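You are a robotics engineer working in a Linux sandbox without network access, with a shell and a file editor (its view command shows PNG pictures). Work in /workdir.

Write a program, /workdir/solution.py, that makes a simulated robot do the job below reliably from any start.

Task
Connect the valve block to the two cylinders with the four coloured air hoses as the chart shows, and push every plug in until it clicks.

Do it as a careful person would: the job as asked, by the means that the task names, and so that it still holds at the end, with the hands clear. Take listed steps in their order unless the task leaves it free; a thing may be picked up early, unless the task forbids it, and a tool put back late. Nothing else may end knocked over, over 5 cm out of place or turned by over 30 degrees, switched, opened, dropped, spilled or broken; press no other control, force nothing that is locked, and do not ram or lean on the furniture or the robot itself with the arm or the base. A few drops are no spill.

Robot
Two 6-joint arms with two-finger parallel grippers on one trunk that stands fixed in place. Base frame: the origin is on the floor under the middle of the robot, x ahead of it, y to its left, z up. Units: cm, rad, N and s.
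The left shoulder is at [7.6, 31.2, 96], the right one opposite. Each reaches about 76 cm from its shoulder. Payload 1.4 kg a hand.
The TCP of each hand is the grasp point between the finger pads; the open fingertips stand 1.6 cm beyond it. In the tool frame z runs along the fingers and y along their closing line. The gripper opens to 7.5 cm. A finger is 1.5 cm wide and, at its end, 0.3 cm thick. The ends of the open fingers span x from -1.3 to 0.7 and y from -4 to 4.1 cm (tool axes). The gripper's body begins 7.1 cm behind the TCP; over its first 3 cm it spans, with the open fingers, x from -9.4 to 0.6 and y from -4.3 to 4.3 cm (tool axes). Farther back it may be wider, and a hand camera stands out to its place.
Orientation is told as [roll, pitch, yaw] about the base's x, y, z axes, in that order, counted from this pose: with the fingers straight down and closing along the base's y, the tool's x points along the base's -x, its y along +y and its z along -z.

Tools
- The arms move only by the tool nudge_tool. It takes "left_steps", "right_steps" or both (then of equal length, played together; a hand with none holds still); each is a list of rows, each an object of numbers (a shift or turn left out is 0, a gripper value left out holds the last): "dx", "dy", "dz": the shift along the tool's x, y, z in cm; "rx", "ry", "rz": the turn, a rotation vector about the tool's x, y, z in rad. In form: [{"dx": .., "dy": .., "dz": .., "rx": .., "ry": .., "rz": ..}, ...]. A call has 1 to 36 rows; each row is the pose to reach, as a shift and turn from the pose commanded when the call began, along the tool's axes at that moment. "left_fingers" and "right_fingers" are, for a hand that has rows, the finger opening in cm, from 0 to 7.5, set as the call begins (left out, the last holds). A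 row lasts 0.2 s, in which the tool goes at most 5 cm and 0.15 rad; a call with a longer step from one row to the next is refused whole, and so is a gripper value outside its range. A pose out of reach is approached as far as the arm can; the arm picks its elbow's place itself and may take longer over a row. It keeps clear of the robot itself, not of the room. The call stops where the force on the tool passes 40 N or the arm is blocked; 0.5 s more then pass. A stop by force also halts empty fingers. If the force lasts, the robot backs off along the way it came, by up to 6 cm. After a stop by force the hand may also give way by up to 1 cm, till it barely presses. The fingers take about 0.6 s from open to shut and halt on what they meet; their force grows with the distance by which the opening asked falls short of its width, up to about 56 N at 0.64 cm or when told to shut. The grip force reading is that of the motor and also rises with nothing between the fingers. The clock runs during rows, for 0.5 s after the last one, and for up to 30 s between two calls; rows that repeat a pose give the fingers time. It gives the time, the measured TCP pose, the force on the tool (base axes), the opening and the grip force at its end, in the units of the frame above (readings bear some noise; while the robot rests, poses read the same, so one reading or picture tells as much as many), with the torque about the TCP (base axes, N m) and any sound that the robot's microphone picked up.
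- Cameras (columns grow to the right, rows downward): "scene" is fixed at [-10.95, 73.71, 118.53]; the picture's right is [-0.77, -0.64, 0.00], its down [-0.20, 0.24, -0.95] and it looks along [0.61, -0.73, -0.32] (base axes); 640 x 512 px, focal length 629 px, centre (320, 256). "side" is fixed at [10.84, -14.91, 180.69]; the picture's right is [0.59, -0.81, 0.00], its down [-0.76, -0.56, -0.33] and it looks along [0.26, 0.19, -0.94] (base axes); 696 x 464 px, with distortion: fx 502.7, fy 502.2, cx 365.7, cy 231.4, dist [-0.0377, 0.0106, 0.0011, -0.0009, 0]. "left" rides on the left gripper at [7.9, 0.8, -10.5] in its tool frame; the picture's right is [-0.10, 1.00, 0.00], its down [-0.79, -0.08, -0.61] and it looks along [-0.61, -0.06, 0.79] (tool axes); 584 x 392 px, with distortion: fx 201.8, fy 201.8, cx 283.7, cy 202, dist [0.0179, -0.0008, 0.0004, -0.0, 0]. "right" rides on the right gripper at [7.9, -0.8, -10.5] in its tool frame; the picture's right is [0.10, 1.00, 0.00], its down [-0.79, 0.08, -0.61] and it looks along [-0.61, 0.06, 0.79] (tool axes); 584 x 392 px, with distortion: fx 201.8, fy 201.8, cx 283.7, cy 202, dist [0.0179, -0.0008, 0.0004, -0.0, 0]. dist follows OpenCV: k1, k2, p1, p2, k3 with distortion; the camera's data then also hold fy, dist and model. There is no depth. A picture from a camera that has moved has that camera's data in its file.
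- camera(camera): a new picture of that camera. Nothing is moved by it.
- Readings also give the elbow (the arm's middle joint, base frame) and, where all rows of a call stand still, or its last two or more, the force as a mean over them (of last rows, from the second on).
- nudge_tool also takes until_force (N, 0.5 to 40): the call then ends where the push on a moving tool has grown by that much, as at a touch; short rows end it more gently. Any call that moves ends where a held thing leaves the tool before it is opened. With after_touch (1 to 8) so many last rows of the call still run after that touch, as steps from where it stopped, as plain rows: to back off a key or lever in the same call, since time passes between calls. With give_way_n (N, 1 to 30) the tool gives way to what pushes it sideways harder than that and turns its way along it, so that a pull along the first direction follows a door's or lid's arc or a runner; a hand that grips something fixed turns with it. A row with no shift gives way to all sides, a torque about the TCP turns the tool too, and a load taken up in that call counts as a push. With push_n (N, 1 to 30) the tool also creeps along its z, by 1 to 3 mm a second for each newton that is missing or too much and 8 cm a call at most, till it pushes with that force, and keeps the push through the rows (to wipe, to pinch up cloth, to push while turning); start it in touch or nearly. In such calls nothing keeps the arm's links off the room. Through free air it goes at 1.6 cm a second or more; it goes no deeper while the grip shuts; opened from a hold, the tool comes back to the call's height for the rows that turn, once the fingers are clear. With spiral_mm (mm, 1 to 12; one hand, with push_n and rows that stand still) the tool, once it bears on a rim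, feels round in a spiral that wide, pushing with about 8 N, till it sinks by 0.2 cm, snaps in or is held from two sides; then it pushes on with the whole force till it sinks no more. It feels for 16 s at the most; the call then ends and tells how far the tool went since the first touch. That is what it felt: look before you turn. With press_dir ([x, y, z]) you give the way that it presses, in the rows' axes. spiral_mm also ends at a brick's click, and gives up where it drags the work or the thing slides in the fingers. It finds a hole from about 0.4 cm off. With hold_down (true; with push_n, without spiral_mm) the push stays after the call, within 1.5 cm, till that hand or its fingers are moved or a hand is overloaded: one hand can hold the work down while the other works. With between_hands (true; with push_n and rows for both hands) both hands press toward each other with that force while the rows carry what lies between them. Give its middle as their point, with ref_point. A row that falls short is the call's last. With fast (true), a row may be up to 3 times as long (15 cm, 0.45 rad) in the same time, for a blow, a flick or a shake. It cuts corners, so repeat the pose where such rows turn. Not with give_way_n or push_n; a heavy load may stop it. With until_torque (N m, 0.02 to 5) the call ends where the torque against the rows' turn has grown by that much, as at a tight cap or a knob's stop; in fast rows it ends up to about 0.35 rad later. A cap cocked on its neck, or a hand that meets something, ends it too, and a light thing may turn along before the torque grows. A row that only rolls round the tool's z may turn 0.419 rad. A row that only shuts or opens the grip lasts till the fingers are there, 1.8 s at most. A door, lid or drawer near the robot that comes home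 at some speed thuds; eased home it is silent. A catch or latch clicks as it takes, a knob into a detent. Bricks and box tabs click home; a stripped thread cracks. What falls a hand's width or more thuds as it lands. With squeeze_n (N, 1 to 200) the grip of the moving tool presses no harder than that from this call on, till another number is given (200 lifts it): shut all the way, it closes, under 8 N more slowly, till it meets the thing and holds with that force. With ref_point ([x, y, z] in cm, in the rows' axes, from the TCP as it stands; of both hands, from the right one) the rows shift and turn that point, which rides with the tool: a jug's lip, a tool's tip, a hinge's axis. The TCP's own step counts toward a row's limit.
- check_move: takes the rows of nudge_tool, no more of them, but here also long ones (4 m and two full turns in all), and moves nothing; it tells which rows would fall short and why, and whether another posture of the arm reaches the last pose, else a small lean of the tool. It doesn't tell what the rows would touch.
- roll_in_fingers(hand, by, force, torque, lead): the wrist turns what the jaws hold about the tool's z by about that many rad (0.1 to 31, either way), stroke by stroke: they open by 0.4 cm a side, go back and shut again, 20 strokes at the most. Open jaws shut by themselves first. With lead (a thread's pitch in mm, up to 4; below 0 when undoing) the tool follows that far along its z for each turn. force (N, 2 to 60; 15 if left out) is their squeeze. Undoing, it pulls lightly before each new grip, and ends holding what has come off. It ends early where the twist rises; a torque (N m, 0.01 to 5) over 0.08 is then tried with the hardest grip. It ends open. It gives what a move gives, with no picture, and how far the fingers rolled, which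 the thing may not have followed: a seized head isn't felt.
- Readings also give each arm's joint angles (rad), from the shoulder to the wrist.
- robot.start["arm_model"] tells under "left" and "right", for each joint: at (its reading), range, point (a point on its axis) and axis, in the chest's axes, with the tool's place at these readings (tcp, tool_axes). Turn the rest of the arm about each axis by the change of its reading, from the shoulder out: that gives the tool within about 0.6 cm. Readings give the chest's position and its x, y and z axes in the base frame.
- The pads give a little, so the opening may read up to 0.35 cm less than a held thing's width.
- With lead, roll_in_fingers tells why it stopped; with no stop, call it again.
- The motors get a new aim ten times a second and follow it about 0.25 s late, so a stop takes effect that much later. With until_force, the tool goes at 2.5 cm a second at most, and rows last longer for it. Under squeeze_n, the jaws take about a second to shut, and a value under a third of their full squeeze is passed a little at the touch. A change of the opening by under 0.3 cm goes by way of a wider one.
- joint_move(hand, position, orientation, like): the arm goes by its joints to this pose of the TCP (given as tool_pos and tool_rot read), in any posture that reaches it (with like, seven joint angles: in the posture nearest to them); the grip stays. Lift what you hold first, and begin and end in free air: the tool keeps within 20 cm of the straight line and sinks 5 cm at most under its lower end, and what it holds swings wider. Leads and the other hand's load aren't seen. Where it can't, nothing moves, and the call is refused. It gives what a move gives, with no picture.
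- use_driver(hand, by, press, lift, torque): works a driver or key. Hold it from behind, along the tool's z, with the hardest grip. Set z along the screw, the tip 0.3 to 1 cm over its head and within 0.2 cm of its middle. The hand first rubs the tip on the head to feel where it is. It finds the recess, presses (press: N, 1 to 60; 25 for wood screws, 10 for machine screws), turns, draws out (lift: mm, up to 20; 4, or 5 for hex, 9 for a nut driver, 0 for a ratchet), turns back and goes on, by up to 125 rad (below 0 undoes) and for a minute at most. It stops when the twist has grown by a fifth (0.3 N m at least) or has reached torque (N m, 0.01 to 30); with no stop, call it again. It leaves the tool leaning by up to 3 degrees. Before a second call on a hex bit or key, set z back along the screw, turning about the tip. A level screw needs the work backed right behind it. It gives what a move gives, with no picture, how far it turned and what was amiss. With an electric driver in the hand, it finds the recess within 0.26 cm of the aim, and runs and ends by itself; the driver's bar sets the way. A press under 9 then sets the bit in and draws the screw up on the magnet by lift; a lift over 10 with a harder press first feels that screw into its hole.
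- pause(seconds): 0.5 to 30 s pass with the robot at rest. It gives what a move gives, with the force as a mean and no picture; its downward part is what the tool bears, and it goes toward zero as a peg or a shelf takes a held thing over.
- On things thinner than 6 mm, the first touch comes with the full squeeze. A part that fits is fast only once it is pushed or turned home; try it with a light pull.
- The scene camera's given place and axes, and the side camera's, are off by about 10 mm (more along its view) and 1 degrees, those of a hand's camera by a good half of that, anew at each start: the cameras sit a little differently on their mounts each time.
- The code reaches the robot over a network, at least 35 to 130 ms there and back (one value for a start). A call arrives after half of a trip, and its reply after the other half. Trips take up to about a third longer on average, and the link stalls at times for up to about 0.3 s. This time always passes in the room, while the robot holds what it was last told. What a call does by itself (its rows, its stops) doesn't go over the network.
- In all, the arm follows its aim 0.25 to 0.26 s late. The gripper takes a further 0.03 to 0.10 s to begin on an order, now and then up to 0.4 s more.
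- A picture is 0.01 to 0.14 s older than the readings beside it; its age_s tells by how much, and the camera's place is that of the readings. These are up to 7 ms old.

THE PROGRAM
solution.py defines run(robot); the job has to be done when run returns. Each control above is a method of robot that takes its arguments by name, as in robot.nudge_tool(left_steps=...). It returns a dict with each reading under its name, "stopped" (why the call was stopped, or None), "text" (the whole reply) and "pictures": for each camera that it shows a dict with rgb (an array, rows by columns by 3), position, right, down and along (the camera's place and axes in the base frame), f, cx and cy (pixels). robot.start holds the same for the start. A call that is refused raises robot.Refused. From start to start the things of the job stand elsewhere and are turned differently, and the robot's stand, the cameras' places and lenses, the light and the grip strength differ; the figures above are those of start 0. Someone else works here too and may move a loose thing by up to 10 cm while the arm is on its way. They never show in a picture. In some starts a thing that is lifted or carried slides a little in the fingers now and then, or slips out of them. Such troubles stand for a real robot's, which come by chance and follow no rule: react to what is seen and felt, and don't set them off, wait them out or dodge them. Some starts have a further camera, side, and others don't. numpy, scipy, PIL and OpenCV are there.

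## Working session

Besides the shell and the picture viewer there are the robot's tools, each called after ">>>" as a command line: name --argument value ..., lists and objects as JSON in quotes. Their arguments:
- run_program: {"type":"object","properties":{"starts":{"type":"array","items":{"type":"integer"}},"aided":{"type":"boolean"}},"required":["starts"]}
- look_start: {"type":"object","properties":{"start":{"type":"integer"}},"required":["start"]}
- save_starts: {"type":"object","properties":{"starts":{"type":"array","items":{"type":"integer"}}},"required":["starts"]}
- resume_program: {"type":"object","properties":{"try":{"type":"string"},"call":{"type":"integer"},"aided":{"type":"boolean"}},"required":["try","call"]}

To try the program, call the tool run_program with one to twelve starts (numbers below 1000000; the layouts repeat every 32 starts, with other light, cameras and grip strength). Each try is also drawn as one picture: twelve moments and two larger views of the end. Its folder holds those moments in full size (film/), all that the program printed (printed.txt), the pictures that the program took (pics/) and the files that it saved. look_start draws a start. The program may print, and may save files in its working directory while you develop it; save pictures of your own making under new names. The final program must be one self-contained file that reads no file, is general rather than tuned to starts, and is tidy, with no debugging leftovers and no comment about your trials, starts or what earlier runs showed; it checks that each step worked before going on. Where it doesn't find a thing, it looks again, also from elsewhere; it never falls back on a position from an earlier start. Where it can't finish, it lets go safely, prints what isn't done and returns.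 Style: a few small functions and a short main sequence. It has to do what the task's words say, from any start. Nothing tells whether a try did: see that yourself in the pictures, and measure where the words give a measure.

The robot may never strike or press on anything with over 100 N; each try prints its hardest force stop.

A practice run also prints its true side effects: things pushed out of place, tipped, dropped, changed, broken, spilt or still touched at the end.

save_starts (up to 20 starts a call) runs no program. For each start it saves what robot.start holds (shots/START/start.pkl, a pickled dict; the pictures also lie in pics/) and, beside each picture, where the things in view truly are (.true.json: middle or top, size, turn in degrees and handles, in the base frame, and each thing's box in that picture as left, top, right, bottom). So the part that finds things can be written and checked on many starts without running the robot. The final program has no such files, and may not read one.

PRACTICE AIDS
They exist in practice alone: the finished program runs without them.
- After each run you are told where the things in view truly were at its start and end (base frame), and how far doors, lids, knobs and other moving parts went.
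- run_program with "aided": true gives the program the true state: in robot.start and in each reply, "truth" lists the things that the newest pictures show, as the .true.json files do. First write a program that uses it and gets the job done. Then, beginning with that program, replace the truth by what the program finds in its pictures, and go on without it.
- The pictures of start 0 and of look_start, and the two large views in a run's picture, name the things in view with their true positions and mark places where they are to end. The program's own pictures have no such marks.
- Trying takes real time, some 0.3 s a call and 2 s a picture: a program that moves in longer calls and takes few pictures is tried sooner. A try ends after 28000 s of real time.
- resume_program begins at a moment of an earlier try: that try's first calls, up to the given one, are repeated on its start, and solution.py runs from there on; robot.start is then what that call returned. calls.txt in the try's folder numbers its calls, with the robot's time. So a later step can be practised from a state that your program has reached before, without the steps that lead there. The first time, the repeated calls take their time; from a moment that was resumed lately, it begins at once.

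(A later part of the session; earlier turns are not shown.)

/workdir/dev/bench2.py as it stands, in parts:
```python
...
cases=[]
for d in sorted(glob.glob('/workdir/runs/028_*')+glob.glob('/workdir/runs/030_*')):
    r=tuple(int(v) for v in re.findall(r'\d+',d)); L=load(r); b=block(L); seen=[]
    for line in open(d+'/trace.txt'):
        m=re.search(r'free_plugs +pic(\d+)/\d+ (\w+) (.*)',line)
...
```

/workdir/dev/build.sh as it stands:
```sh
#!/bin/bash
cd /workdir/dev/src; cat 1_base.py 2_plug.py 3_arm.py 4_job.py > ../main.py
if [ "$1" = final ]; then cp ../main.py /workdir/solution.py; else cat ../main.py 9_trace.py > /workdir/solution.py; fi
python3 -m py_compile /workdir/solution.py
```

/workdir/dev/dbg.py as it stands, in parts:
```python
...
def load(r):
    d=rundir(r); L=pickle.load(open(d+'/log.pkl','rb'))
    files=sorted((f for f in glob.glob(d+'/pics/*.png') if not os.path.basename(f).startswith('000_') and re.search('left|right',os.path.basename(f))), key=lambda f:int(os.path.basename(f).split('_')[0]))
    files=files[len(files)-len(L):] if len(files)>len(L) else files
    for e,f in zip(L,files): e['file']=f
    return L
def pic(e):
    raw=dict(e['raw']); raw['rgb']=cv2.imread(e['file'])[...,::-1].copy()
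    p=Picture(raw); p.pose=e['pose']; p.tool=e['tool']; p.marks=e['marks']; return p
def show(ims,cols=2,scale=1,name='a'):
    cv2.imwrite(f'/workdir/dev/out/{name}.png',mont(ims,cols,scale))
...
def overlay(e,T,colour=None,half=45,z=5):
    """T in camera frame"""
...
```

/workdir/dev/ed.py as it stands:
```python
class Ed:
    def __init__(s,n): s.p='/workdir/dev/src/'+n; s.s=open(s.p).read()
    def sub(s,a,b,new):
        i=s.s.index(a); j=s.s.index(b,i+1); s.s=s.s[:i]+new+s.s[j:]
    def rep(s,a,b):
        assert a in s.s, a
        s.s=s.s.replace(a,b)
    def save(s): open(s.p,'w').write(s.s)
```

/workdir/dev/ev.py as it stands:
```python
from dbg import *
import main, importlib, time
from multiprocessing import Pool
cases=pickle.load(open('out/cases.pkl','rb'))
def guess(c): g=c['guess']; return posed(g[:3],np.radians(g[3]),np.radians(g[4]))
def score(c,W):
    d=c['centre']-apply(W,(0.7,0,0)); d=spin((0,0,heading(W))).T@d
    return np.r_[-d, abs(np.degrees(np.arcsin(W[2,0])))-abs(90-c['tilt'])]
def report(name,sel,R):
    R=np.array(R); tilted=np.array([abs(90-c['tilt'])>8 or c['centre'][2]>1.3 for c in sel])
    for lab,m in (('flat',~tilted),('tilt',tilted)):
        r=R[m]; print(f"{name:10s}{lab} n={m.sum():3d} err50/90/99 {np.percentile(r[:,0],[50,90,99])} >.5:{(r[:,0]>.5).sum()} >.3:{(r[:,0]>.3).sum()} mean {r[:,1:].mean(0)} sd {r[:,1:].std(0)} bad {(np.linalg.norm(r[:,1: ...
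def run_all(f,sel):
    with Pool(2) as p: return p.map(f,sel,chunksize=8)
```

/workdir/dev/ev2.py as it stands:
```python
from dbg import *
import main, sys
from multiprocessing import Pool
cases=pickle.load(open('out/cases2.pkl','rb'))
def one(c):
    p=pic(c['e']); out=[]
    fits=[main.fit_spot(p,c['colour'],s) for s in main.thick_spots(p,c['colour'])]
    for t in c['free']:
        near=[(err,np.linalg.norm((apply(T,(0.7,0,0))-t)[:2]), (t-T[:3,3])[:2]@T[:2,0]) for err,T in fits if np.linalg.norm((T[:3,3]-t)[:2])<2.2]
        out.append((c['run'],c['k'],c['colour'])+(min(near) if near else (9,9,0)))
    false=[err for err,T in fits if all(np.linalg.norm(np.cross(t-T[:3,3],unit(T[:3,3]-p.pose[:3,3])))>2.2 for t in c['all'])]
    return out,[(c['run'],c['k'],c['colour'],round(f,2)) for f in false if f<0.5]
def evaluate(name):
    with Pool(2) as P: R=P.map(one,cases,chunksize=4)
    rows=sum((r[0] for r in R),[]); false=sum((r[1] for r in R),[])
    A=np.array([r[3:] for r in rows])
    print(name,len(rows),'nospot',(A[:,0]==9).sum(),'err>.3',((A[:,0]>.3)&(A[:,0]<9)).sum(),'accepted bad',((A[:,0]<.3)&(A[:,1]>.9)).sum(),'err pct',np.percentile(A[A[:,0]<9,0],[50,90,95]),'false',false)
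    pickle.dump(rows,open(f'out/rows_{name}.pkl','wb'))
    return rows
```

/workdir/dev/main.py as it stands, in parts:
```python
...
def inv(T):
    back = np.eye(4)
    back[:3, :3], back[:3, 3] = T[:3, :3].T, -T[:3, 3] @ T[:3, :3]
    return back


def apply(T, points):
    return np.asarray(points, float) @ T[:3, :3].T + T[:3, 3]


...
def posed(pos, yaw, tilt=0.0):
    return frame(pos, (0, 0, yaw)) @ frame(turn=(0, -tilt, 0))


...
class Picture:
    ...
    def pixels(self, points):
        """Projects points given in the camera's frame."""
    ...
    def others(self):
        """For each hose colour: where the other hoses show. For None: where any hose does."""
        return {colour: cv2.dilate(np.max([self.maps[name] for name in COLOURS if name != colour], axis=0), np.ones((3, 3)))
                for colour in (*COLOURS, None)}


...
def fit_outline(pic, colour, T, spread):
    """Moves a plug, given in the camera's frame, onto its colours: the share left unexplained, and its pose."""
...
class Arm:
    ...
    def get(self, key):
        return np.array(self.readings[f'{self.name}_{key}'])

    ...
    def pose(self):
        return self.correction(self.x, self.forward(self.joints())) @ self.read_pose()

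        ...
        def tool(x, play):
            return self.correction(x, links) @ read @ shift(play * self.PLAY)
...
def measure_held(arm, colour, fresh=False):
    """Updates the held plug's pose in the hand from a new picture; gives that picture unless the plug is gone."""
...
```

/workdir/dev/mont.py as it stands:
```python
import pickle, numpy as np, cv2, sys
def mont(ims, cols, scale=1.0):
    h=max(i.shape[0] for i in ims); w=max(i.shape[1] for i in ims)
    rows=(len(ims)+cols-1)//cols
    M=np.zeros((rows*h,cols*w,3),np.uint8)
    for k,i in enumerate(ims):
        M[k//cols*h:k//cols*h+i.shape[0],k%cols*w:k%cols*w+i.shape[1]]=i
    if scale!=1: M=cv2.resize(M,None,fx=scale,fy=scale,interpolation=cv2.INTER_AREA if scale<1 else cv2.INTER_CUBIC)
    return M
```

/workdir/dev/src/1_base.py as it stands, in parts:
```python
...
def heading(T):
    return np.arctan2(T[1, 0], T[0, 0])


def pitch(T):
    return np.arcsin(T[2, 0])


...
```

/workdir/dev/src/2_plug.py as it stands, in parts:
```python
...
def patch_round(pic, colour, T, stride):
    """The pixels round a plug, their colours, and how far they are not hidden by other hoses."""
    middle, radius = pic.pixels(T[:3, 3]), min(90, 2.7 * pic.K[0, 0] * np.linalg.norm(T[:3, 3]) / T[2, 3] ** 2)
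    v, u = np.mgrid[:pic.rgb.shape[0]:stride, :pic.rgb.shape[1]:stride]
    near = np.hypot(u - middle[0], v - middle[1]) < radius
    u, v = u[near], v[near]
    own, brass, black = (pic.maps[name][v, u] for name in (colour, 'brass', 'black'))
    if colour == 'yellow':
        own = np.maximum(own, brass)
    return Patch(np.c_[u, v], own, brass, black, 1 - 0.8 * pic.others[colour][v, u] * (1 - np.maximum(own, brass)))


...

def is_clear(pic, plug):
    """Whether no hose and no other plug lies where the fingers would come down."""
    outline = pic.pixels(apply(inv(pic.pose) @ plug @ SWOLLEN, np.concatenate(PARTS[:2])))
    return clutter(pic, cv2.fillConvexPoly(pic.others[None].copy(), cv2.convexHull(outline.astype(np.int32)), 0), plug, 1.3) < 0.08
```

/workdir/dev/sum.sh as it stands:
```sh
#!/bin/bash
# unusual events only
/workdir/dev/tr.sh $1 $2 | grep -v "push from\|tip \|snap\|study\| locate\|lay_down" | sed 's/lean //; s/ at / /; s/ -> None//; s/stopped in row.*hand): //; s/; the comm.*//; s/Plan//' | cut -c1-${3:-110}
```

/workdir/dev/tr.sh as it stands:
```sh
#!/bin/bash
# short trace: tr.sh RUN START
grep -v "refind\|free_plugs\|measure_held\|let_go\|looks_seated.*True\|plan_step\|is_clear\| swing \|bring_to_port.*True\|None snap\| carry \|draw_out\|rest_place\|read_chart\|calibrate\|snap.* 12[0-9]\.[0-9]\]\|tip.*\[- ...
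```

```bash
cd /workdir/dev; cat > q.py <<'E'
from ev import *
import main
sel=[c for c in cases if c['kind']=='refind'][::2]
def f(c):
    p=pic(c['e']); err,T=main.fit_outline(p,c['colour'],inv(p.pose)@guess(c),np.r_[1,1,.7,.2,.15,.3])
    return np.r_[err,score(c,p.pose@T)]
report('old',sel,run_all(f,sel))
old=main.patch_round
def pr(pic,colour,T,stride):
    P=old(pic,colour,T,stride); u,v=P.pixels.T
    return P._replace(open=1-0.8*pic.others[colour][v,u]*(1-P.own))
main.patch_round=pr
report('new',sel,run_all(f,sel))
import ev2
rows=ev2.evaluate('open')
L=load((30,15))
for k,g in ((118,(-8.5,-17.5,.96,-37)),(120,(-8.5,-17.5,.96,-37)),(122,(-8.5,-17.5,.96,-37)),(191,(-4.7,-13.1,.9,-2)),(193,(-4.7,-13.1,.9,-2))):
    p=pic(L[k]); err,T=main.fit_outline(p,'green',inv(p.pose)@posed(g[:3],np.radians(g[3])),np.r_[1,1,.7,.2,.15,.3]); print(k,err,(p.pose@T)[:3,3])
E
python3 q.py | sed 's/np.float64//g'
```

```text
old       flat n=145 err50/90/99 [0.11 0.19 0.24] >.5:0 >.3:1 mean [-0.07  0.02  0.03  0.81] sd [0.18 0.16 0.23 0.81] bad 1
old       tilt n= 24 err50/90/99 [0.2  0.59 0.66] >.5:5 >.3:8 mean [ 0.13  0.13 -0.05 -3.02] sd [0.33 0.17 0.19 6.29] bad 2
new       flat n=145 err50/90/99 [0.11 0.19 0.24] >.5:0 >.3:1 mean [-0.08  0.02  0.03  0.96] sd [0.19 0.16 0.24 0.96] bad 1
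new       tilt n= 24 err50/90/99 [0.19 0.44 0.63] >.5:2 >.3:8 mean [ 0.13  0.13 -0.05 -3.21] sd [0.34 0.17 0.22 7.29] bad 1
open 397 nospot 17 err>.3 4 accepted bad 2 err pct [0.06 0.14 0.19] false [((28, 6), 16, 'blue', (0.4)), ((30, 0), 16, 'blue', (0.42)), ((30, 0), 16, 'blue', (0.39)), ((30, 0), 16, 'blue', (0.4)), ((30, 0), 50, 'blue', (0.43)), ((30, 0), 50, 'blue', (0.43)), ((30, 0), 54, 'blue', (0.45)), ((30, 0), 54, 'blue', (0.37)), ((30, 0), 54, 'blue', (0.39)), ((30, 0), 63, 'blue', (0.4)), ((30, 14), 26, 'yellow', (0.25)), ((30, 2), 17, 'yellow', (0.49)), ((30, 5), 34, 'blue', (0.48)), ((30, 7), 26, 'yellow', (0.34)), ((30, 7), 26, 'yellow', (0.35)), ((30, 8), 19, 'yellow', (0.5)), ((30, 8), 29, 'yellow', (0.47)), ((30, 8), 30, 'yellow', (0.47)), ((30, 8), 43, 'yellow', (0.47)), ((30, 8), 44, 'yellow', (0.48)), ((30, 8), 45, 'yellow', (0.48)), ((30, 8), 118, 'yellow', (0.44)), ((30, 8), 119, 'yellow', (0.48)), ((30, 8), 130, 'yellow', (0.44)), ((30, 8), 141, 'yellow', (0.49)), ((30, 8), 171, 'yellow', (0.47)), ((30, 9), 26, 'yellow', (0.34))]
118 0.19064564006364063 [ -9.27 -16.9    1.51]
120 0.18923684096626883 [ -9.12 -17.     1.35]
122 0.18988171393841977 [ -8.8  -17.22   1.22]
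191 0.22083125262552297 [ -4.56 -13.12   0.89]
193 0.24640176171759068 [ -4.55 -13.12   0.88]
```

```bash
cd /workdir/dev; python3 - <<'E'
from ed import Ed
e=Ed('2_plug.py')
e.rep("(1 - np.maximum(own, brass)))","(1 - own))")
e.sub("def is_clear","    outline =",'''def crowding(pic, plug):
    """The share of the room for the fingers that hoses and other plugs take up."""
''')
e.rep(", plug, 1.3) < 0.08",", plug, 1.3)")
e.save()
E
./build.sh; cat > q.py <<'E'
from dbg import *
ims=[]
for d in sorted(glob.glob('/workdir/runs/028_*')+glob.glob('/workdir/runs/030_*')):
    r=tuple(int(v) for v in re.findall(r'\d+',d)); L=load(r); seen=[]
    for line in open(d+'/trace.txt'):
        m=re.search(r'is_clear pic(\d+)/\d+ <(\S+) (\S+) (\S+) y(\S+) p(\S+?)> -> False',line)
        if m and m.groups() not in seen and len(seen)<5:
            seen.append(m.groups()); g=[float(v) for v in m.groups()[1:]]; T=posed(g[:3],np.radians(g[3]),np.radians(g[4])); e=L[int(m[1])]
            c=crowding(pic(e),T); im=overlay(e,inv(e['pose'])@T,None,50,2)[0].copy()
            cv2.putText(im,f'{r[1]}/{m[1]} {c:.2f}',(3,15),0,.55,(0,0,0),2); ims.append(im)
show(ims,8,1)
E
python3 q.py
```

```text
(no output)
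```

View /workdir/dev/out/a.png

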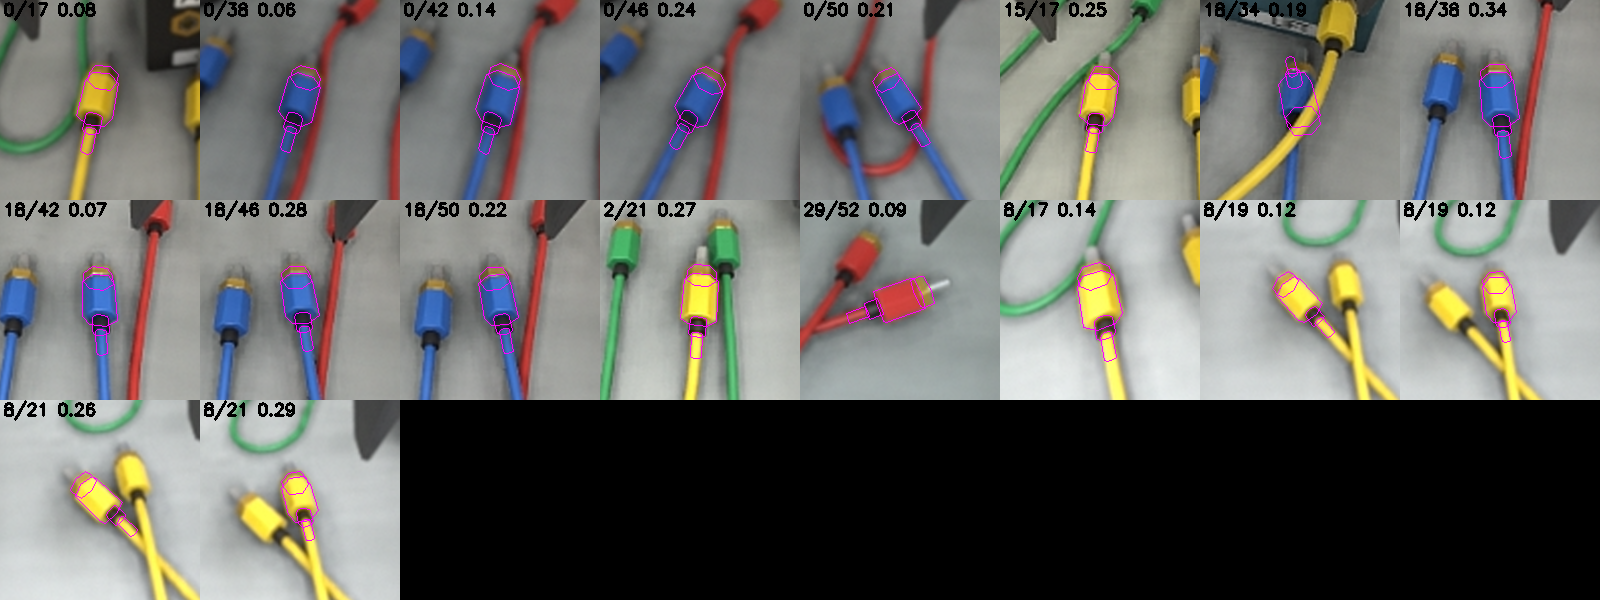

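```bash
cd /workdir; for s in 0 18 2 14; do echo == $s; dev/sum.sh 30 $s 125 | grep -v "plug_in.*True" | head -24; done; grep "rest_place" runs/030_start0/trace.txt runs/030_start18/trace.txt | cut -c1-150
```

```text
== 0
 48    67  take  yellow (L <-3.4 18.5 0.98 y-15 p-5> 0.75 -0.5,0.0 None) -> True 
 68   100  take  yellow (L <-5.5 38.9 0.91 y7 p-0> 0.65 -0.5,0.0 2) -> True 
100   160  take  yellow (R <-5.6 -8.5 0.90 y-26 p-2> 0.65 -0.5,0.0 D) -> True 
125   199  take  blue (R <7.7 -25.6 0.92 y-13 p1> 0.15 -0.2,0.0 None) -> True 
126   201    !! ['swing'] the held thing L the tool
139   217  take  blue (R <8.2 -26.0 0.86 y-19 p0> 0.30 -0.3,0.0 None) -> True 
140   220    !! ['swing'] the held thing L the tool
153   235  take  blue (R <9.2 -26.1 0.86 y-26 p0> 0.14 -0.2,-0.1 None) -> True 
172   268  take  blue (R <-2.7 -31.2 1.04 y24 p7> 0.30 -0.3,0.0 None) -> True 
192   302  take  blue (R <-3.5 -34.0 0.89 y-8 p-1> 0.65 -0.5,0.0 3) -> True 
224   360  take  blue (L <-6.6 9.1 0.97 y33 p5> 0.65 -0.5,0.0 A) -> True 
251   402  take  red (R <8.8 -39.8 0.90 y-28 p-2> 0.65 -0.5,0.0 1) -> True 
283   462  take  red (L <-5.1 15.9 0.90 y18 p-0> 0.75 -0.5,0.0 B) -> True 
308   500  take  green (L <13.4 32.1 0.96 y33 p1> 0.30 -0.3,0.0 None) -> True 
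328   532  take  green (L <-4.0 30.9 0.89 y-1 p0> 0.65 -0.5,0.0 4) -> True 
360   591  take  green (R <-6.6 -15.8 0.95 y-18 p1> 0.65 -0.5,0.0 C) -> True 
367   600  plug_in  green R C -> False 
383   620  take  green (R <-3.3 -12.1 0.85 y-1 p-1> 0.75 -0.5,0.0 C) -> True 
400   650 inspect  
== 18
 49    67  take  yellow (L <10.8 29.9 0.92 y-13 p-2> 0.65 -0.5,0.0 2) -> True 
 81   125  take  yellow (R <-5.3 -8.1 0.89 y-25 p1> 0.65 -0.5,0.0 D) -> True 
106   162  take  blue (R <-5.4 -11.3 0.87 y6 p0> 0.45 -0.4,0.0 None) -> True 
125   194  take  blue (R <-4.1 -31.2 0.87 y-8 p-0> 0.30 -0.3,0.0 None) -> True 
144   224  take  blue (R <-3.7 -29.2 0.88 y-3 p0> 0.30 -0.3,0.0 None) -> True 
163   256  take  blue (R <-3.5 -31.2 0.86 y-3 p0> 0.30 -0.3,0.0 None) -> True 
182   286  take  blue (R <-4.1 -31.1 0.87 y-2 p-0> 0.30 -0.3,0.0 None) -> True 
201   316  take  blue (R <-3.9 -31.0 0.86 y-6 p-0> 0.30 -0.3,0.0 None) -> True 
220   346  take  blue (R <-3.8 -31.0 0.87 y-6 p0> 0.30 -0.3,0.0 None) -> True 
240   376  take  blue (R <-3.0 -34.7 0.90 y4 p0> 0.65 -0.5,0.0 3) -> True 
272   434  take  blue (L <-4.6 7.3 0.88 y20 p-1> 0.65 -0.5,0.0 A) -> True 
299   474  take  red (R <3.2 -44.6 0.87 y-10 p0> 0.65 -0.5,0.0 1) -> True 
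331   532  take  red (L <-4.1 13.6 0.94 y11 p-2> 0.75 -0.5,0.0 B) -> True 
357   570  take  green (L <20.9 42.7 0.94 y12 p-3> 0.75 -0.5,0.0 4) -> True 
389   630  take  green (R <-3.6 -13.0 0.89 y-10 p1> 0.75 -0.5,0.0 C) -> True 
406   660 inspect  
== 2
 48    71  take  yellow (L <15.2 29.0 0.92 y21 p-2> 0.45 -0.4,0.0 None) -> True 
 66   102  take  yellow (L <-10.7 18.6 1.19 y-40 p12> 0.30 -0.3,0.0 None) -> True 
 86   135  take  yellow (L <-6.3 40.4 1.07 y20 p8> 0.65 -0.5,0.0 2) -> True 
118   195  take  yellow (R <-10.5 -11.9 1.11 y-47 p4> 0.65 -0.5,0.0 D) -> True 
144   234  take  blue (R <-1.9 -32.0 0.91 y32 p1> 0.65 -0.5,0.0 3) -> True 
176   293  take  blue (L <-7.1 9.9 0.88 y33 p0> 0.65 -0.5,0.0 A) -> True 
183   303  plug_in  blue L A -> False 
199   326  take  blue (L <-6.8 11.2 1.00 y35 p2> 0.65 -0.5,0.0 A) -> True 
206   335  plug_in  blue L A -> False 
222   357  take  blue (L <-6.1 11.3 0.99 y33 p2> 0.65 -0.5,0.0 A) -> True 
226   364  plug_in  blue L A -> False 
242   386  take  blue (L <-6.2 11.3 0.98 y33 p1> 0.65 -0.5,0.0 A) -> True 
269   428  take  red (R <10.8 -43.0 0.91 y8 p-1> 0.65 -0.5,0.0 1) -> True 
301   488  take  red (L <-3.4 11.7 0.92 y3 p-0> 0.75 -0.5,0.0 B) -> True 
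327   525  take  green (L <0.1 34.6 0.92 y-7 p2> 0.65 -0.5,0.0 4) -> True 
359   585  take  green (R <-4.4 -13.7 0.91 y-14 p-2> 0.65 -0.5,0.0 C) -> True 
376   616 inspect  
== 14
 49    67  take  yellow (L <7.8 30.1 0.87 y7 p0> 0.65 -0.5,0.0 2) -> True 
 81   125  take  yellow (R <-8.8 -11.3 0.97 y-44 p3> 0.65 -0.5,0.0 D) -> True 
107   164  take  blue (R <5.7 -32.5 0.89 y12 p1> 0.65 -0.5,0.0 3) -> True 
140   225  take  blue (R <-2.7 -1.6 0.90 y-18 p0> 0.30 -10.3,0.0 None) -> True 
157   253  take  blue (L <-14.2 14.4 0.89 y56 p1> 0.65 -0.5,0.0 A) -> True 
184   294  take  red (R <0.8 -41.1 0.96 y37 p3> 0.65 -0.5,0.0 1) -> True 
216   351  take  red (L <-4.0 13.9 0.89 y13 p-0> 0.65 -0.5,0.0 B) -> True 
242   389  take  green (L <0.4 41.5 0.90 y-7 p2> 0.65 -0.5,0.0 4) -> True 
274   449  take  green (R <-3.5 -13.1 0.86 y-10 p-0> 0.75 -0.5,0.0 C) -> True 
369   596 inspect  
runs/030_start0/trace.txt: 49    69   rest_place  yellow left <-0.5 0.0 0.70 y180 p-43> None -> <-7.0 31.0 1.10 y0 p0> 
runs/030_start0/trace.txt:125   199   rest_place  blue right <-0.2 0.0 0.70 y180 p-9> None -> <-7.0 -31.0 1.10 y0 p0> 
runs/030_start0/trace.txt:139   217   rest_place  blue right <-0.3 0.0 0.70 y180 p-17> None -> <-4.0 -31.0 1.10 y0 p0> 
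runs/030_start0/trace.txt:154   236   rest_place  blue right <-0.2 -0.1 0.70 y-157 p-9> None -> <-4.0 -31.0 1.10 y0 p0> 
runs/030_start0/trace.txt:173   270   rest_place  blue right <-0.3 0.0 0.70 y180 p-17> None -> <-4.0 -26.5 1.10 y0 p0> 
runs/030_start0/trace.txt:309   502   rest_place  green left <-0.3 0.0 0.70 y180 p-17> None -> <-4.0 31.0 1.10 y0 p0> 
runs/030_start0/trace.txt:367   600   rest_place  green right <-0.5 0.0 0.70 y180 p-37> None -> <-4.6 -10.6 1.10 y0 p0> 
runs/030_start18/trace.txt:107   164   rest_place  blue right <-0.4 0.0 0.70 y180 p-26> None -> <-4.0 -31.0 1.10 y0 p0> 
runs/030_start18/trace.txt:126   196   rest_place  blue right <-0.3 0.0 0.70 y180 p-17> None -> <-4.0 -29.5 1.10 y0 p0> 
runs/030_start18/trace.txt:145   227   rest_place  blue right <-0.3 0.0 0.70 y180 p-17> None -> <-4.0 -31.0 1.10 y0 p0> 
runs/030_start18/trace.txt:164   258   rest_place  blue right <-0.3 0.0 0.70 y180 p-17> None -> <-4.0 -31.0 1.10 y0 p0> 
runs/030_start18/trace.txt:183   288   rest_place  blue right <-0.3 0.0 0.70 y180 p-17> None -> <-4.0 -31.0 1.10 y0 p0> 
runs/030_start18/trace.txt:202   318   rest_place  blue right <-0.3 0.0 0.70 y180 p-17> None -> <-4.0 -31.0 1.10 y0 p0> 
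runs/030_start18/trace.txt:221   348   rest_place  blue right <-0.3 0.0 0.70 y180 p-17> None -> <-4.0 -31.0 1.10 y0 p0> 
```

```bash
cd /workdir; awk '$1>=172 && $1<=260' runs/030_start2/trace.txt | grep "measure_held\|tip_in\|plug_in\|!!" | cut -c1-160; awk '$1>=355 && $1<=395' runs/030_start0/trace.txt | grep "measure_held\|tip_in\|plug_in\|!!" | cut -c1-160; awk '$1>=274 && $1<=370' runs/030_start14/trace.txt | grep "tip_in.*\[ *[0-9]\|tip_in.*\[-0\|plug_in\|!!\|push" | cut -c1-140
```

```text
176   293   measure_held left blue True -> pic55/7 held [ 0.44 -0.02 -0.67] pitch 0.1 w 1.84
180   301    measure_held left blue -> pic56/12 held [ 0.02 -0.   -0.53] pitch -0.1 w 1.84
180   301   tip_in_port left blue A -> [-3.5   0.05  0.28]  TRUE (41.9,16.8,78.8 t90) (46.9,-4.1,78.5 t91)
183   303    measure_held left blue -> pic57/13 held [-0.78  0.03 -0.24] pitch -0.1 w 1.84
183   303   tip_in_port left blue A -> [-2.31  0.11  0.48]  TRUE (43.9,16.8,78.7 t90) (46.9,-4.1,78.5 t91)
183   303  plug_in  blue left A -> False 
199   326   measure_held left blue True -> pic62/4 held [ 0.35 -0.01 -0.42] pitch 0.0 w 1.8
203   333    measure_held left blue -> pic63/12 held [ 0.22 -0.02 -0.38] pitch 0.2 w 1.8
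203   333   tip_in_port left blue A -> [-3.21  0.05  0.1 ]  TRUE (42.4,16.9,78.5 t89) (46.9,-4.1,78.5 t90)
206   335    measure_held left blue -> pic64/12 held [-0.47  0.02 -0.18] pitch 0.0 w 1.8
206   335   tip_in_port left blue A -> [-2.04  0.03  0.56]  TRUE (44.3,16.8,78.7 t90) (46.9,-4.1,78.5 t90)
206   335  plug_in  blue left A -> False 
222   357   measure_held left blue True -> pic69/6 held [ 0.37 -0.01 -0.56] pitch -0.1 w 1.74
226   364    measure_held left blue -> pic70/12 held [-0.4   0.01 -0.3 ] pitch -0.1 w 1.74
226   364   tip_in_port left blue A -> [-4.07 -0.03  0.17]  TRUE (42.0,16.8,78.4 t90) (46.9,-4.1,78.5 t90)
226   364  plug_in  blue left A -> False 
242   386   measure_held left blue True -> pic75/5 held [-0.04  0.04 -0.4 ] pitch -0.1 w 1.82
246   394    measure_held left blue -> pic76/12 held [ 0.08  0.01 -0.49] pitch -0.4 w 1.77
246   394   tip_in_port left blue A -> [-2.77 -0.16  0.04]  TRUE (42.9,16.6,78.5 t90) (46.9,-4.1,78.5 t90)
249   396    measure_held left blue -> pic77/13 held [ 0.48 -0.07 -0.61] pitch -0.3 w 1.76
249   396   tip_in_port left blue A -> [-0.77 -0.17  0.37]  TRUE (44.4,16.7,78.9 t91) (46.9,-4.1,78.5 t90)
253   403    measure_held left blue -> pic78/12 held [-0.46 -0.01 -0.29] pitch -0.3 w 1.76
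253   403   tip_in_port left blue A -> [-0.19 -0.05  0.23]  TRUE (45.9,16.8,78.5 t90) (46.9,-4.1,78.5 t90)
254   409    !! ['plug_in'] None snap
254   409  plug_in  blue left A -> True 
360   591   measure_held right green True -> pic105/4 held [ 0.75  0.08 -0.84] pitch -0.1 w 1.88
364   597    measure_held right green -> pic106/10 held [ 0.25  0.05 -0.67] pitch -0.0 w 1.88
364   597   tip_in_port right green C -> [-3.63 -0.11  0.28]  TRUE (46.9,-3.3,78.5 t91) (41.8,-10.4,78.7 t89)
367   600    measure_held right green -> pic107/13 held [-0.52 -0.05 -0.44] pitch -0.1 w 1.88
367   600   tip_in_port right green C -> [-1.94  0.11  0.64]  TRUE (46.9,-3.3,78.5 t91) (44.3,-10.0,78.8 t90)
367   600  plug_in  green right C -> False 
383   620   measure_held right green True -> pic112/9 held [ 0.37  0.05 -0.54] pitch -5.8 w 1.88
387   626    measure_held right green -> pic113/13 held [ 0.25  0.04 -0.5 ] pitch -5.7 w 1.88
387   626   tip_in_port right green C -> [-3.04 -0.09  0.29]  TRUE (46.9,-3.3,78.5 t91) (42.3,-10.3,78.7 t90)
390   628    measure_held right green -> pic114/10 held [ 0.09  0.   -0.46] pitch -5.8 w 1.88
390   628   tip_in_port right green C -> [-1.5  -0.04  0.26]  TRUE (46.9,-3.3,78.5 t91) (44.0,-10.2,78.7 t90)
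394   635    measure_held right green -> pic115/10 held [-0.05 -0.01 -0.42] pitch -5.7 w 1.87
394   635   tip_in_port right green C -> [ 0.59 -0.03  0.07]  TRUE (46.9,-3.3,78.5 t91) (46.3,-10.2,78.5 t90)
395   640    !! ['plug_in'] None snap
395   640  plug_in  green right C -> True 
284   464   push from [-0.45  0.14  0.34] F 5 -> False [-0.5  0.1 -1. ]
285   464   tip_in_port right green C -> [ 0.31  0.02 -0.46]  TRUE (46.9,-8.3,78.5 t90) (45.7,-15.2,78.5 t90)
286   467   push from [ 0.4   0.09 -0.44] F 0 -> False [ 1.4 -1.3 -0.8]
292   470   tip_in_port right green C -> [-0.98  0.09  1.08]  TRUE (46.9,-8.3,78.5 t90) (43.6,-15.2,79.7 t95)
295   476   push from [-0.33 -0.01  0.57] F 5 -> False [-1.8  0.4  1.9]
296   476   tip_in_port right green C -> [ 0.3  -0.16  0.08]  TRUE (46.9,-8.3,78.5 t90) (45.3,-15.4,78.8 t95)
297   482   push from [0.41 0.03 0.05] F 22 -> False [-2.2  0.5  2.6]
298   482   tip_in_port right green C -> [ 0.36 -0.03 -0.39]  TRUE (46.9,-8.3,78.5 t90) (45.4,-15.3,78.4 t94)
299   486   push from [ 0.52 -0.05 -0.41] F 0 -> False [ 0.1  0.  -1. ]
308   496   push from [-0.35  0.    0.24] F 5 -> False [ 0.3  0.4 -0.1]
309   496   tip_in_port right green C -> [0.28 0.04 0.08]  TRUE (46.9,-8.3,78.5 t90) (45.3,-15.2,78.8 t95)
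310   501   push from [0.41 0.09 0.12] F 22 -> False [-0.9  0.7  0.2]
311   501   tip_in_port right green C -> [ 0.44  0.14 -0.34]  TRUE (46.9,-8.3,78.5 t90) (45.4,-15.2,78.5 t93)
312   505   push from [ 0.61  0.13 -0.32] F 0 -> False [0.6 0.9 0.2]
321   515   push from [-0.51 -0.02  0.3 ] F 5 -> False [-2.5  0.2 -1.1]
322   515   tip_in_port right green C -> [ 0.23 -0.29  0.05]  TRUE (46.9,-8.3,78.5 t90) (45.3,-15.6,78.7 t94)
323   520   push from [ 0.42 -0.02  0.09] F 22 -> False [-0.8  1.4 -0.2]
324   520   tip_in_port right green C -> [ 0.16 -0.28 -0.45]  TRUE (46.9,-8.3,78.5 t90) (45.3,-15.6,78.4 t93)
325   524   push from [ 0.37 -0.31 -0.41] F 0 -> False [ 0.5 -0.1 -0.4]
334   534   push from [-0.51 -0.19  0.74] F 5 -> False [-4.9 -0.9  0.1]
335   534   tip_in_port right green C -> [ 0.17 -0.11 -0.03]  TRUE (46.9,-8.3,78.5 t90) (45.3,-15.4,78.7 t93)
336   540   push from [ 0.37 -0.03 -0.01] F 22 -> False [-5.7 -1.   2.3]
337   540   tip_in_port right green C -> [ 0.16 -0.05 -0.47]  TRUE (46.9,-8.3,78.5 t90) (45.3,-15.4,78.3 t92)
338   544   push from [ 0.35 -0.08 -0.48] F 0 -> False [-0.1 -1.4 -1.5]
347   553   push from [-0.6  -0.01 -0.05] F 5 -> False [-1.4 -0.3  0.3]
348   553   tip_in_port right green C -> [ 0.17 -0.2  -0.2 ]  TRUE (46.9,-8.3,78.5 t91) (45.3,-15.5,78.5 t93)
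349   558   push from [ 0.31  0.02 -0.2 ] F 22 -> False [-6.1  1.4  2.9]
350   558   tip_in_port right green C -> [ 0.28  0.11 -0.45]  TRUE (46.9,-8.3,78.5 t91) (45.4,-15.2,78.3 t92)
351   562   push from [ 0.48  0.05 -0.47] F 0 -> False [ 0.6  0.4 -1.3]
360   572   push from [-0.56 -0.04  0.45] F 5 -> False [-4.7 -1.1  0.7]
361   572   tip_in_port right green C -> [ 0.53  0.36 -0.15]  TRUE (46.9,-8.3,78.5 t91) (45.3,-15.0,78.6 t93)
362   578   push from [ 0.62  0.16 -0.19] F 22 -> False [ 1.9 -0.1 -1.3]
363   578   tip_in_port right green C -> [ 1.48  0.21 -0.41]  TRUE (46.9,-8.3,78.5 t91) (46.3,-15.1,78.4 t93)
364   585    !! ['plug_in'] None snap
364   585   push from [ 1.53  0.2  -0.42] F 24 -> True [ 6.2  0.7 -4.3]
364   585  plug_in  green right C -> True 
```

```bash
cd /workdir; awk '$1>=268 && $1<=312' runs/030_start14/trace.txt | grep "measure_held\|tip_in\|refind" | cut -c1-150 | sed 's/TRUE (46.9,-8.3,78.5 t9.)//'; cd dev; cat > q.py <<'E'
from dbg import *
L=load((30,14))
ks=[k for k,e in enumerate(L) if 274<=e['n']<=312 and 'measure_held' in e['stack']][:12]
ims=[]
for k in ks:
    T=inv(L[k]['pose'])@L[k]['tool']@L[k+1]['held']
    ims+=overlay(L[k],T,None,32,6)[:1]
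    print(k,L[k]['marks'],[ (t['centre'],t.get('tilt'),t.get('turned')) for t in L[k]['truth'] if t['name']=='green plug' and t['centre'][1]<-12], np.degrees(heading(L[k]['tool']@L[k+1]['held'])).round(1), np.degrees(pitch(L[k]['tool']@L[k+1]['held'])).round(1))
show(ims,4,1)
E
python3 q.py
```

```text
268   442   refind pic84/10 green <-3.5 -13.0 0.87 y-9 p-0> 1 -> <-3.6 -13.0 0.96 y-9 p0> 
270   443   refind pic85/9 green <-3.6 -13.0 0.96 y-9 p0> 0 -> <-3.5 -13.0 0.87 y-9 p0> 
274   449   measure_held right green True -> pic86/7 held [ 1.13  0.   -0.67] pitch -5.7 w 1.9
278   455    measure_held right green -> pic87/11 held [ 1.26 -0.01 -0.72] pitch -5.6 w 1.9
278   455   tip_in_port right green C -> [-3.02 -0.2  -0.  ]   (41.8,-15.4,78.6 t89)
281   457    measure_held right green -> pic88/11 held [ 1.32 -0.01 -0.72] pitch -5.5 w 1.9
281   457   tip_in_port right green C -> [-1.33 -0.02  0.27]   (43.4,-15.2,78.8 t89)
285   464    measure_held right green -> pic89/10 held [ 0.69  0.01 -0.75] pitch -11.0 w 1.9
285   464   tip_in_port right green C -> [ 0.31  0.02 -0.46]   (45.7,-15.2,78.5 t90)
287   467    measure_held right green -> pic90/13 held [ 0.28  0.01 -0.6 ] pitch -10.9 w 1.9
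287   467   tip_in_port right green C -> [-4.01 -0.38 -0.35]   (41.8,-15.6,78.3 t94)
289   468    measure_held right green -> pic91/11 held [ 1.31  0.03 -0.86] pitch -10.9 w 1.9
289   468   tip_in_port right green C -> [-2.03  0.03  0.37]   (42.7,-15.2,79.0 t95)
292   470    measure_held right green -> pic92/11 held [ 1.49  0.04 -0.89] pitch -10.8 w 1.9
292   470   tip_in_port right green C -> [-0.98  0.09  1.08]   (43.6,-15.2,79.7 t95)
296   476    measure_held right green -> pic93/11 held [ 1.07  0.03 -0.82] pitch -10.8 w 1.9
296   476   tip_in_port right green C -> [ 0.3  -0.16  0.08]   (45.3,-15.4,78.8 t95)
298   482    measure_held right green -> pic94/12 held [ 1.02  0.03 -0.81] pitch -10.9 w 1.9
298   482   tip_in_port right green C -> [ 0.36 -0.03 -0.39]   (45.4,-15.3,78.4 t94)
300   486    measure_held right green -> pic95/13 held [ 1.43  0.05 -0.89] pitch -10.8 w 1.9
300   486   tip_in_port right green C -> [-3.11 -0.22 -0.3 ]   (41.5,-15.5,78.4 t95)
302   487    measure_held right green -> pic96/11 held [ 1.38  0.06 -0.87] pitch -10.7 w 1.9
302   487   tip_in_port right green C -> [-3.18 -0.18  0.11]   (41.5,-15.5,78.8 t95)
305   490    measure_held right green -> pic97/11 held [ 1.43  0.06 -0.89] pitch -10.7 w 1.9
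305   490   tip_in_port right green C -> [-1.49  0.09  0.21]   (43.1,-15.2,78.9 t94)
309   496    measure_held right green -> pic98/11 held [ 1.07  0.04 -0.83] pitch -10.7 w 1.9
309   496   tip_in_port right green C -> [0.28 0.04 0.08]   (45.3,-15.2,78.8 t95)
311   501    measure_held right green -> pic99/11 held [ 1.16  0.08 -0.91] pitch -10.7 w 1.9
311   501   tip_in_port right green C -> [ 0.44  0.14 -0.34]   (45.4,-15.2,78.5 t93)
86 7 [([45.2, -15.2, 74.9], 89, None)] -9.2 -0.1
87 11 [([41.8, -15.4, 78.6], 89, None)] 0.3 -0.2
88 11 [([43.4, -15.2, 78.8], 89, None)] 0.1 -0.1
89 10 [([45.7, -15.2, 78.5], 90, None)] 0.6 -5.2
90 13 [([41.8, -15.6, 78.3], 94, None)] 0.4 -0.8
91 11 [([42.7, -15.2, 79.0], 95, None)] 0.2 0.4
92 11 [([43.6, -15.2, 79.7], 95, None)] 0.3 0.6
93 11 [([45.3, -15.4, 78.8], 95, None)] 0.5 0.3
94 12 [([45.4, -15.3, 78.4], 94, None)] 1.0 -1.1
95 13 [([41.5, -15.5, 78.4], 95, None)] 0.5 -0.2
96 11 [([41.5, -15.5, 78.8], 95, None)] 0.1 -0.1
97 11 [([43.1, -15.2, 78.9], 94, None)] 0.0 -0.5
```

View /workdir/dev/out/a.png

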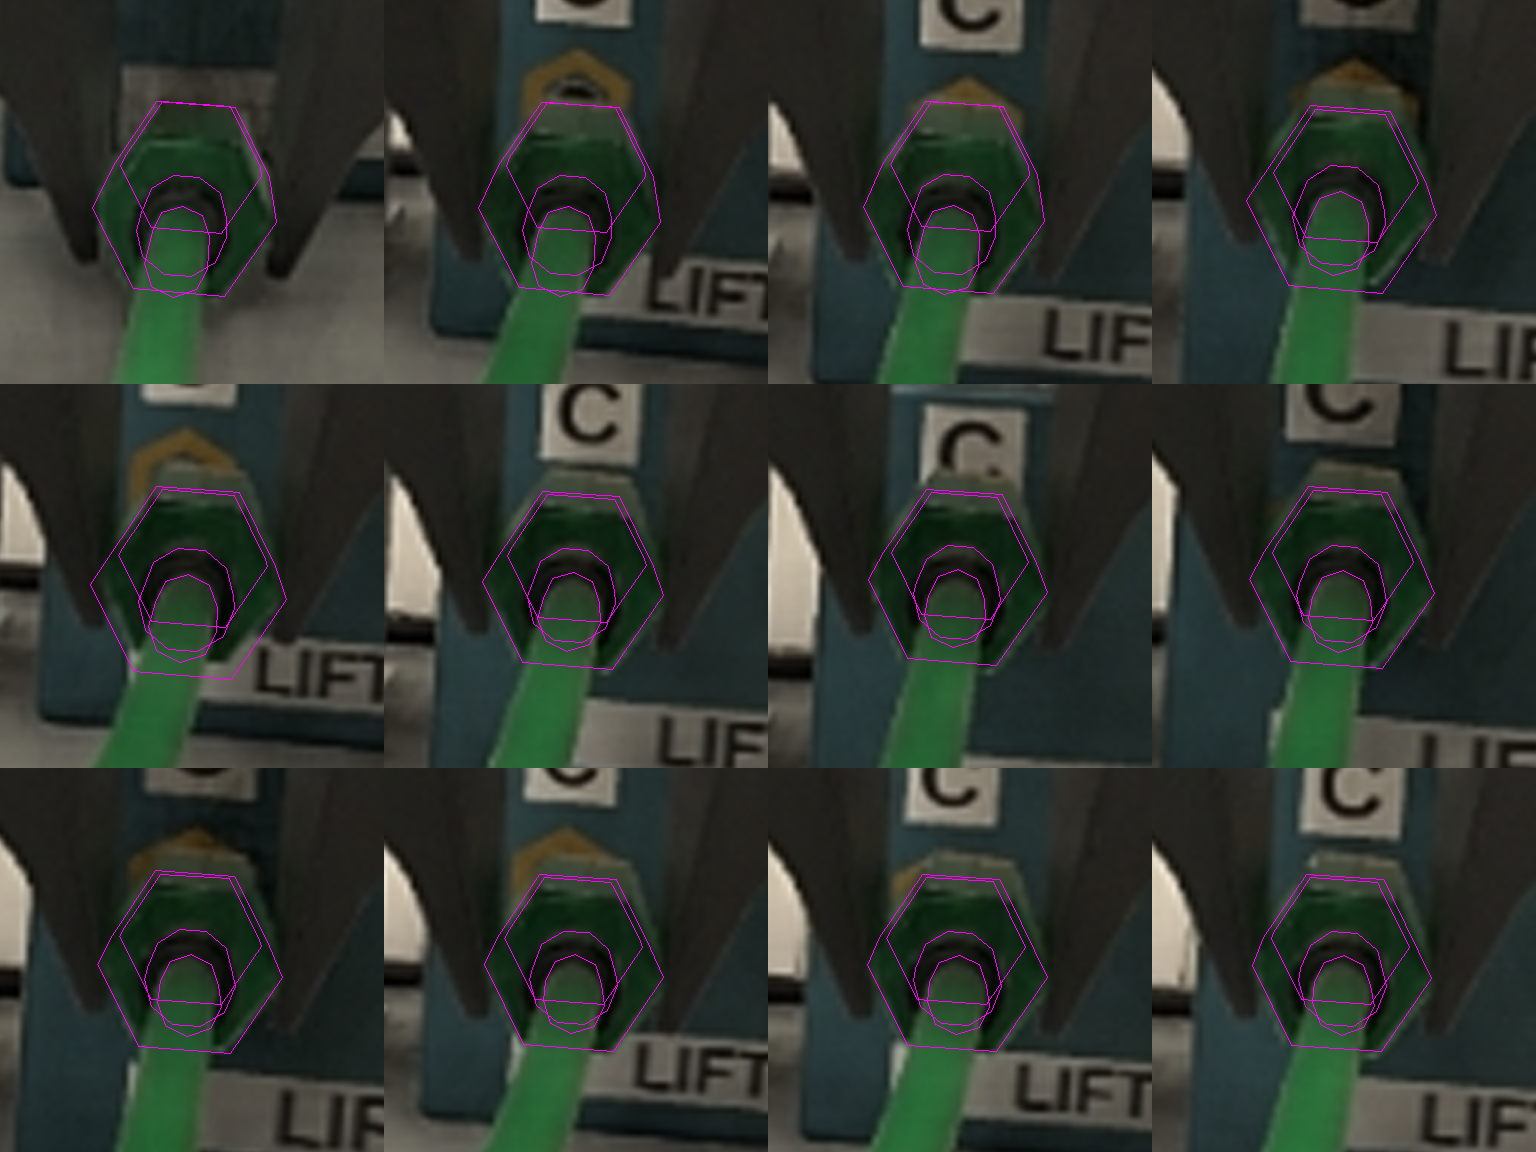

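```bash
cd /workdir/dev; cat > bench3.py <<'E'
"""held-plug pictures with truth"""
from dbg import *
import re
def block(L):
    for e in L[::-1]:
        for col,mid in (('yellow',(18.8-2.1)/2),('blue',-(18.8-2.1)/2)):
            ys=[t['centre'] for t in e['truth'] or [] if t['name']==col+' plug' and abs(t['centre'][2]-78.5)<.15 and abs(t['centre'][0]-46.8)<.25]
            if len(ys)==2: return np.array([48.0,(ys[0][1]+ys[1][1])/2+mid,74])
seqs=[]
for d in sorted(sum([glob.glob(f'/workdir/runs/{r}_*') for r in ('022','023','028','030')],[])):
    r=tuple(int(v) for v in re.findall(r'\d+',d))
    try: L=load(r)
    except Exception: continue
    b=block(L)
    if b is None: continue
    for line in open(d+'/trace.txt'):
        m=re.search(r'measure_held (\w+) (\w+) (True )?-> pic(\d+)/',line)
        if not m: continue
        k=int(m[4]); e=L[k]
        if m[3]: seqs.append([])
        W=e['tool']@e['held']
        tr=[t for t in e['truth'] or [] if t['name']==m[2]+' plug' and np.linalg.norm(np.array(t['centre'])-b-W[:3,3])<3]
        if not tr or not seqs: continue
        after=L[k+1]['held'] if k+1<len(L) and L[k+1]['held'] is not None and L[k+1]['arm']==e['arm'] else None
        seqs[-1].append(dict(run=r,k=k,e={a:v for a,v in e.items() if a!='truth'},colour=m[2],fresh=bool(m[3]),centre=np.array(tr[0]['centre'])-b,tilt=tr[0]['tilt'],after=after))
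seqs=[s for s in seqs if len(s)>1]
pickle.dump(seqs,open('out/held.pkl','wb')); print(len(seqs),sum(map(len,seqs)))
for s in seqs:
    lean=np.array([np.degrees(np.arcsin(-c['e']['tool'][2,0])) for c in s]); 
    true=np.array([c['tilt']-90 for c in s])
    est=np.array([np.degrees(pitch(c['e']['tool']@c['after'])) if c['after'] is not None else np.nan for c in s])
    inh=true-np.abs(lean)
    if np.ptp(inh)>3 or np.nanmax(abs(est-true))>2.5: print(s[0]['run'],s[0]['k'],s[0]['colour'],'true in hand',(inh-inh[0]).round()[:12].astype(int),'err',np.nan_to_num(est-true).round()[:12].astype(int))
E
python3 bench3.py
```

```text
197 995
(22, 26) 21 yellow true in hand [0 0 0 1 1 1 3 6] err [ 0  0  0  0  0 -1  0  0]
(22, 26) 42 blue true in hand [ 0 11] err [0 0]
(22, 26) 126 green true in hand [ 0  0  0  1 -4] err [0 0 0 0 0]
(22, 6) 74 blue true in hand [ 0 -9  0 -5 -7 -7 -6 -5 -7 -6 -6 -7] err [ 0 12 12 14 15 15 14 14 15 15 15 15]
(22, 6) 154 yellow true in hand [ 0  0  0  0 -1] err [3 3 3 3 0]
(23, 23) 187 green true in hand [ 0 -1  0  0] err [ 6  7 -3  0]
(28, 23) 94 green true in hand [ 0  0  0  0  1 -7 -8 -8 -8 -8 -9 -9] err [-2 -2 -3 -3 -4  3  5  4  4  4  5  5]
(28, 23) 147 green true in hand [ 0 -1  0  0 -1 -7 -8 -8 -8 -8 -9 -9] err [-5 -5 -5 -5 -4  2  3  4  4  4  4  4]
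(28, 3) 52 blue true in hand [ 0 11] err [0 0]
(28, 6) 87 green true in hand [ 0 -2 -3 -2] err [0 2 3 0]
(30, 14) 86 green true in hand [0 0 0 1 1 0 0 0 1 1 1 0] err [ 1  1  1 -5 -5 -5 -4 -5 -5 -5 -5 -4]
(30, 15) 68 red true in hand [ 0 14 15 15 15] err [-1  1  1  1  0]
(30, 15) 145 green true in hand [0 0 0 0 0 0 0 0 0 0 0 0] err [ -5  -5  -6  -5  -6  -6  -5  -5  -5  -6 -12  -5]
(30, 29) 60 red true in hand [0 0 1 1 1] err [-2 -2 -3 -2  0]
(30, 29) 87 green true in hand [ 0 -1  0  0 -1] err [3 3 2 2 0]
```

```bash
cd /workdir/dev; cat > ev3.py <<'E'
from dbg import *
import main
from multiprocessing import Pool
seqs=pickle.load(open('out/held.pkl','rb'))
class A:
    def look(s): return s.p
    def eye(s): return inv(s.p.tool)@s.p.pose
    def get(s,k): return s.w
def one(s):
    a=A(); a.held=s[0]['e']['held'].copy(); out=[]
    for c in s[:14]:
        a.p=pic(c['e']); a.w=c['e']['width']
        ok=main.measure_held(a,c['colour'],c['fresh'])
        W=a.p.tool@a.held; t=np.radians(c['tilt']-90)
        if c['fresh']: continue
        tip=apply(W,(3.4,0,0))-(c['centre']+2.7*np.array([np.cos(t),0,np.sin(t)]))
        out.append((c['run'],c['k'],ok is not None,*tip,np.degrees(pitch(W)-t),np.degrees(heading(W))))
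    return out
def evaluate(name,sel=None,verbose=True):
    with Pool(2) as P: R=P.map(one,sel or seqs,chunksize=4)
    X=np.array([r[2:] for s in R for r in s],float); ok=X[:,0]>0; m=np.median(X[ok,1:],axis=0); E=abs(X[ok,1:]-m)
    print(name,'lost',(~ok).sum(),'median',m,'p50',np.percentile(E,50,axis=0),'p90',np.percentile(E,90,axis=0),'p98',np.percentile(E,98,axis=0),'z>.2',(E[:,2]>.2).sum(),'x>.4',(E[:,0]>.4).sum(),'pitch>2.5',(E[:,3]>2.5).sum())
    if verbose:
        for s in R:
            if s and max(abs(r[6]) for r in s)>3: print('  ',s[0][:2],np.array([r[6] for r in s]).round().astype(int),'z',np.array([r[5] for r in s]).round(1))
    return R
E
cat > q.py <<'E'
from ev3 import *
evaluate('base')
E
time python3 q.py
```

```text
base lost 0 median [ 0.19 -0.01 -0.02 -0.05 -0.  ] p50 [0.2  0.04 0.08 0.35 0.22] p90 [0.56 0.09 0.22 2.   0.63] p98 [0.84 0.18 0.45 5.14 2.82] z>.2 74 x>.4 152 pitch>2.5 51
   ((22, 26), 128) [0 0 0 4] z [-0.2 -0.1 -0.2  0.1]
   ((22, 6), 155) [3 3 3 3] z [0.1 0.2 0.1 0.1]
   ((23, 23), 188) [ 7 -3 -2] z [ 0.5 -0.1 -0.1]
   ((28, 23), 95) [-2 -3 -3 -4  3  0 -1 -1 -1  0  0  0  0] z [-0.3 -0.3 -0.2 -0.4  0.2 -0.  -0.1 -0.1 -0.1 -0.1 -0.1  0.1 -0. ]
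   ((28, 23), 148) [-5 -5 -5 -4  2  3  4  4  4  4  4  5  4] z [-0.3 -0.3 -0.3 -0.2  0.3  0.3  0.3  0.3  0.4  0.3  0.3  0.4  0.4]
   ((30, 14), 87) [ 1  1 -5 -5 -5 -4 -5 -5 -5 -5 -4 -5 -4] z [-0.1  0.  -0.5 -0.4 -0.3 -0.3 -0.4 -0.5 -0.4 -0.4 -0.4 -0.5 -0.4]
   ((30, 15), 146) [-5 -6 -5 -6 -6 -5 -5 -5 -6 -6 -6 -6 -7] z [-0.5 -0.5 -0.5 -0.5 -0.6 -0.6 -0.6 -0.5 -0.5 -0.5 -0.5 -0.5 -0.5]
   ((30, 29), 88) [3 2 2 3] z [0.2 0.3 0.2 0.3]
real	0m53.398s
user	1m41.998s
sys	0m1.797s
```

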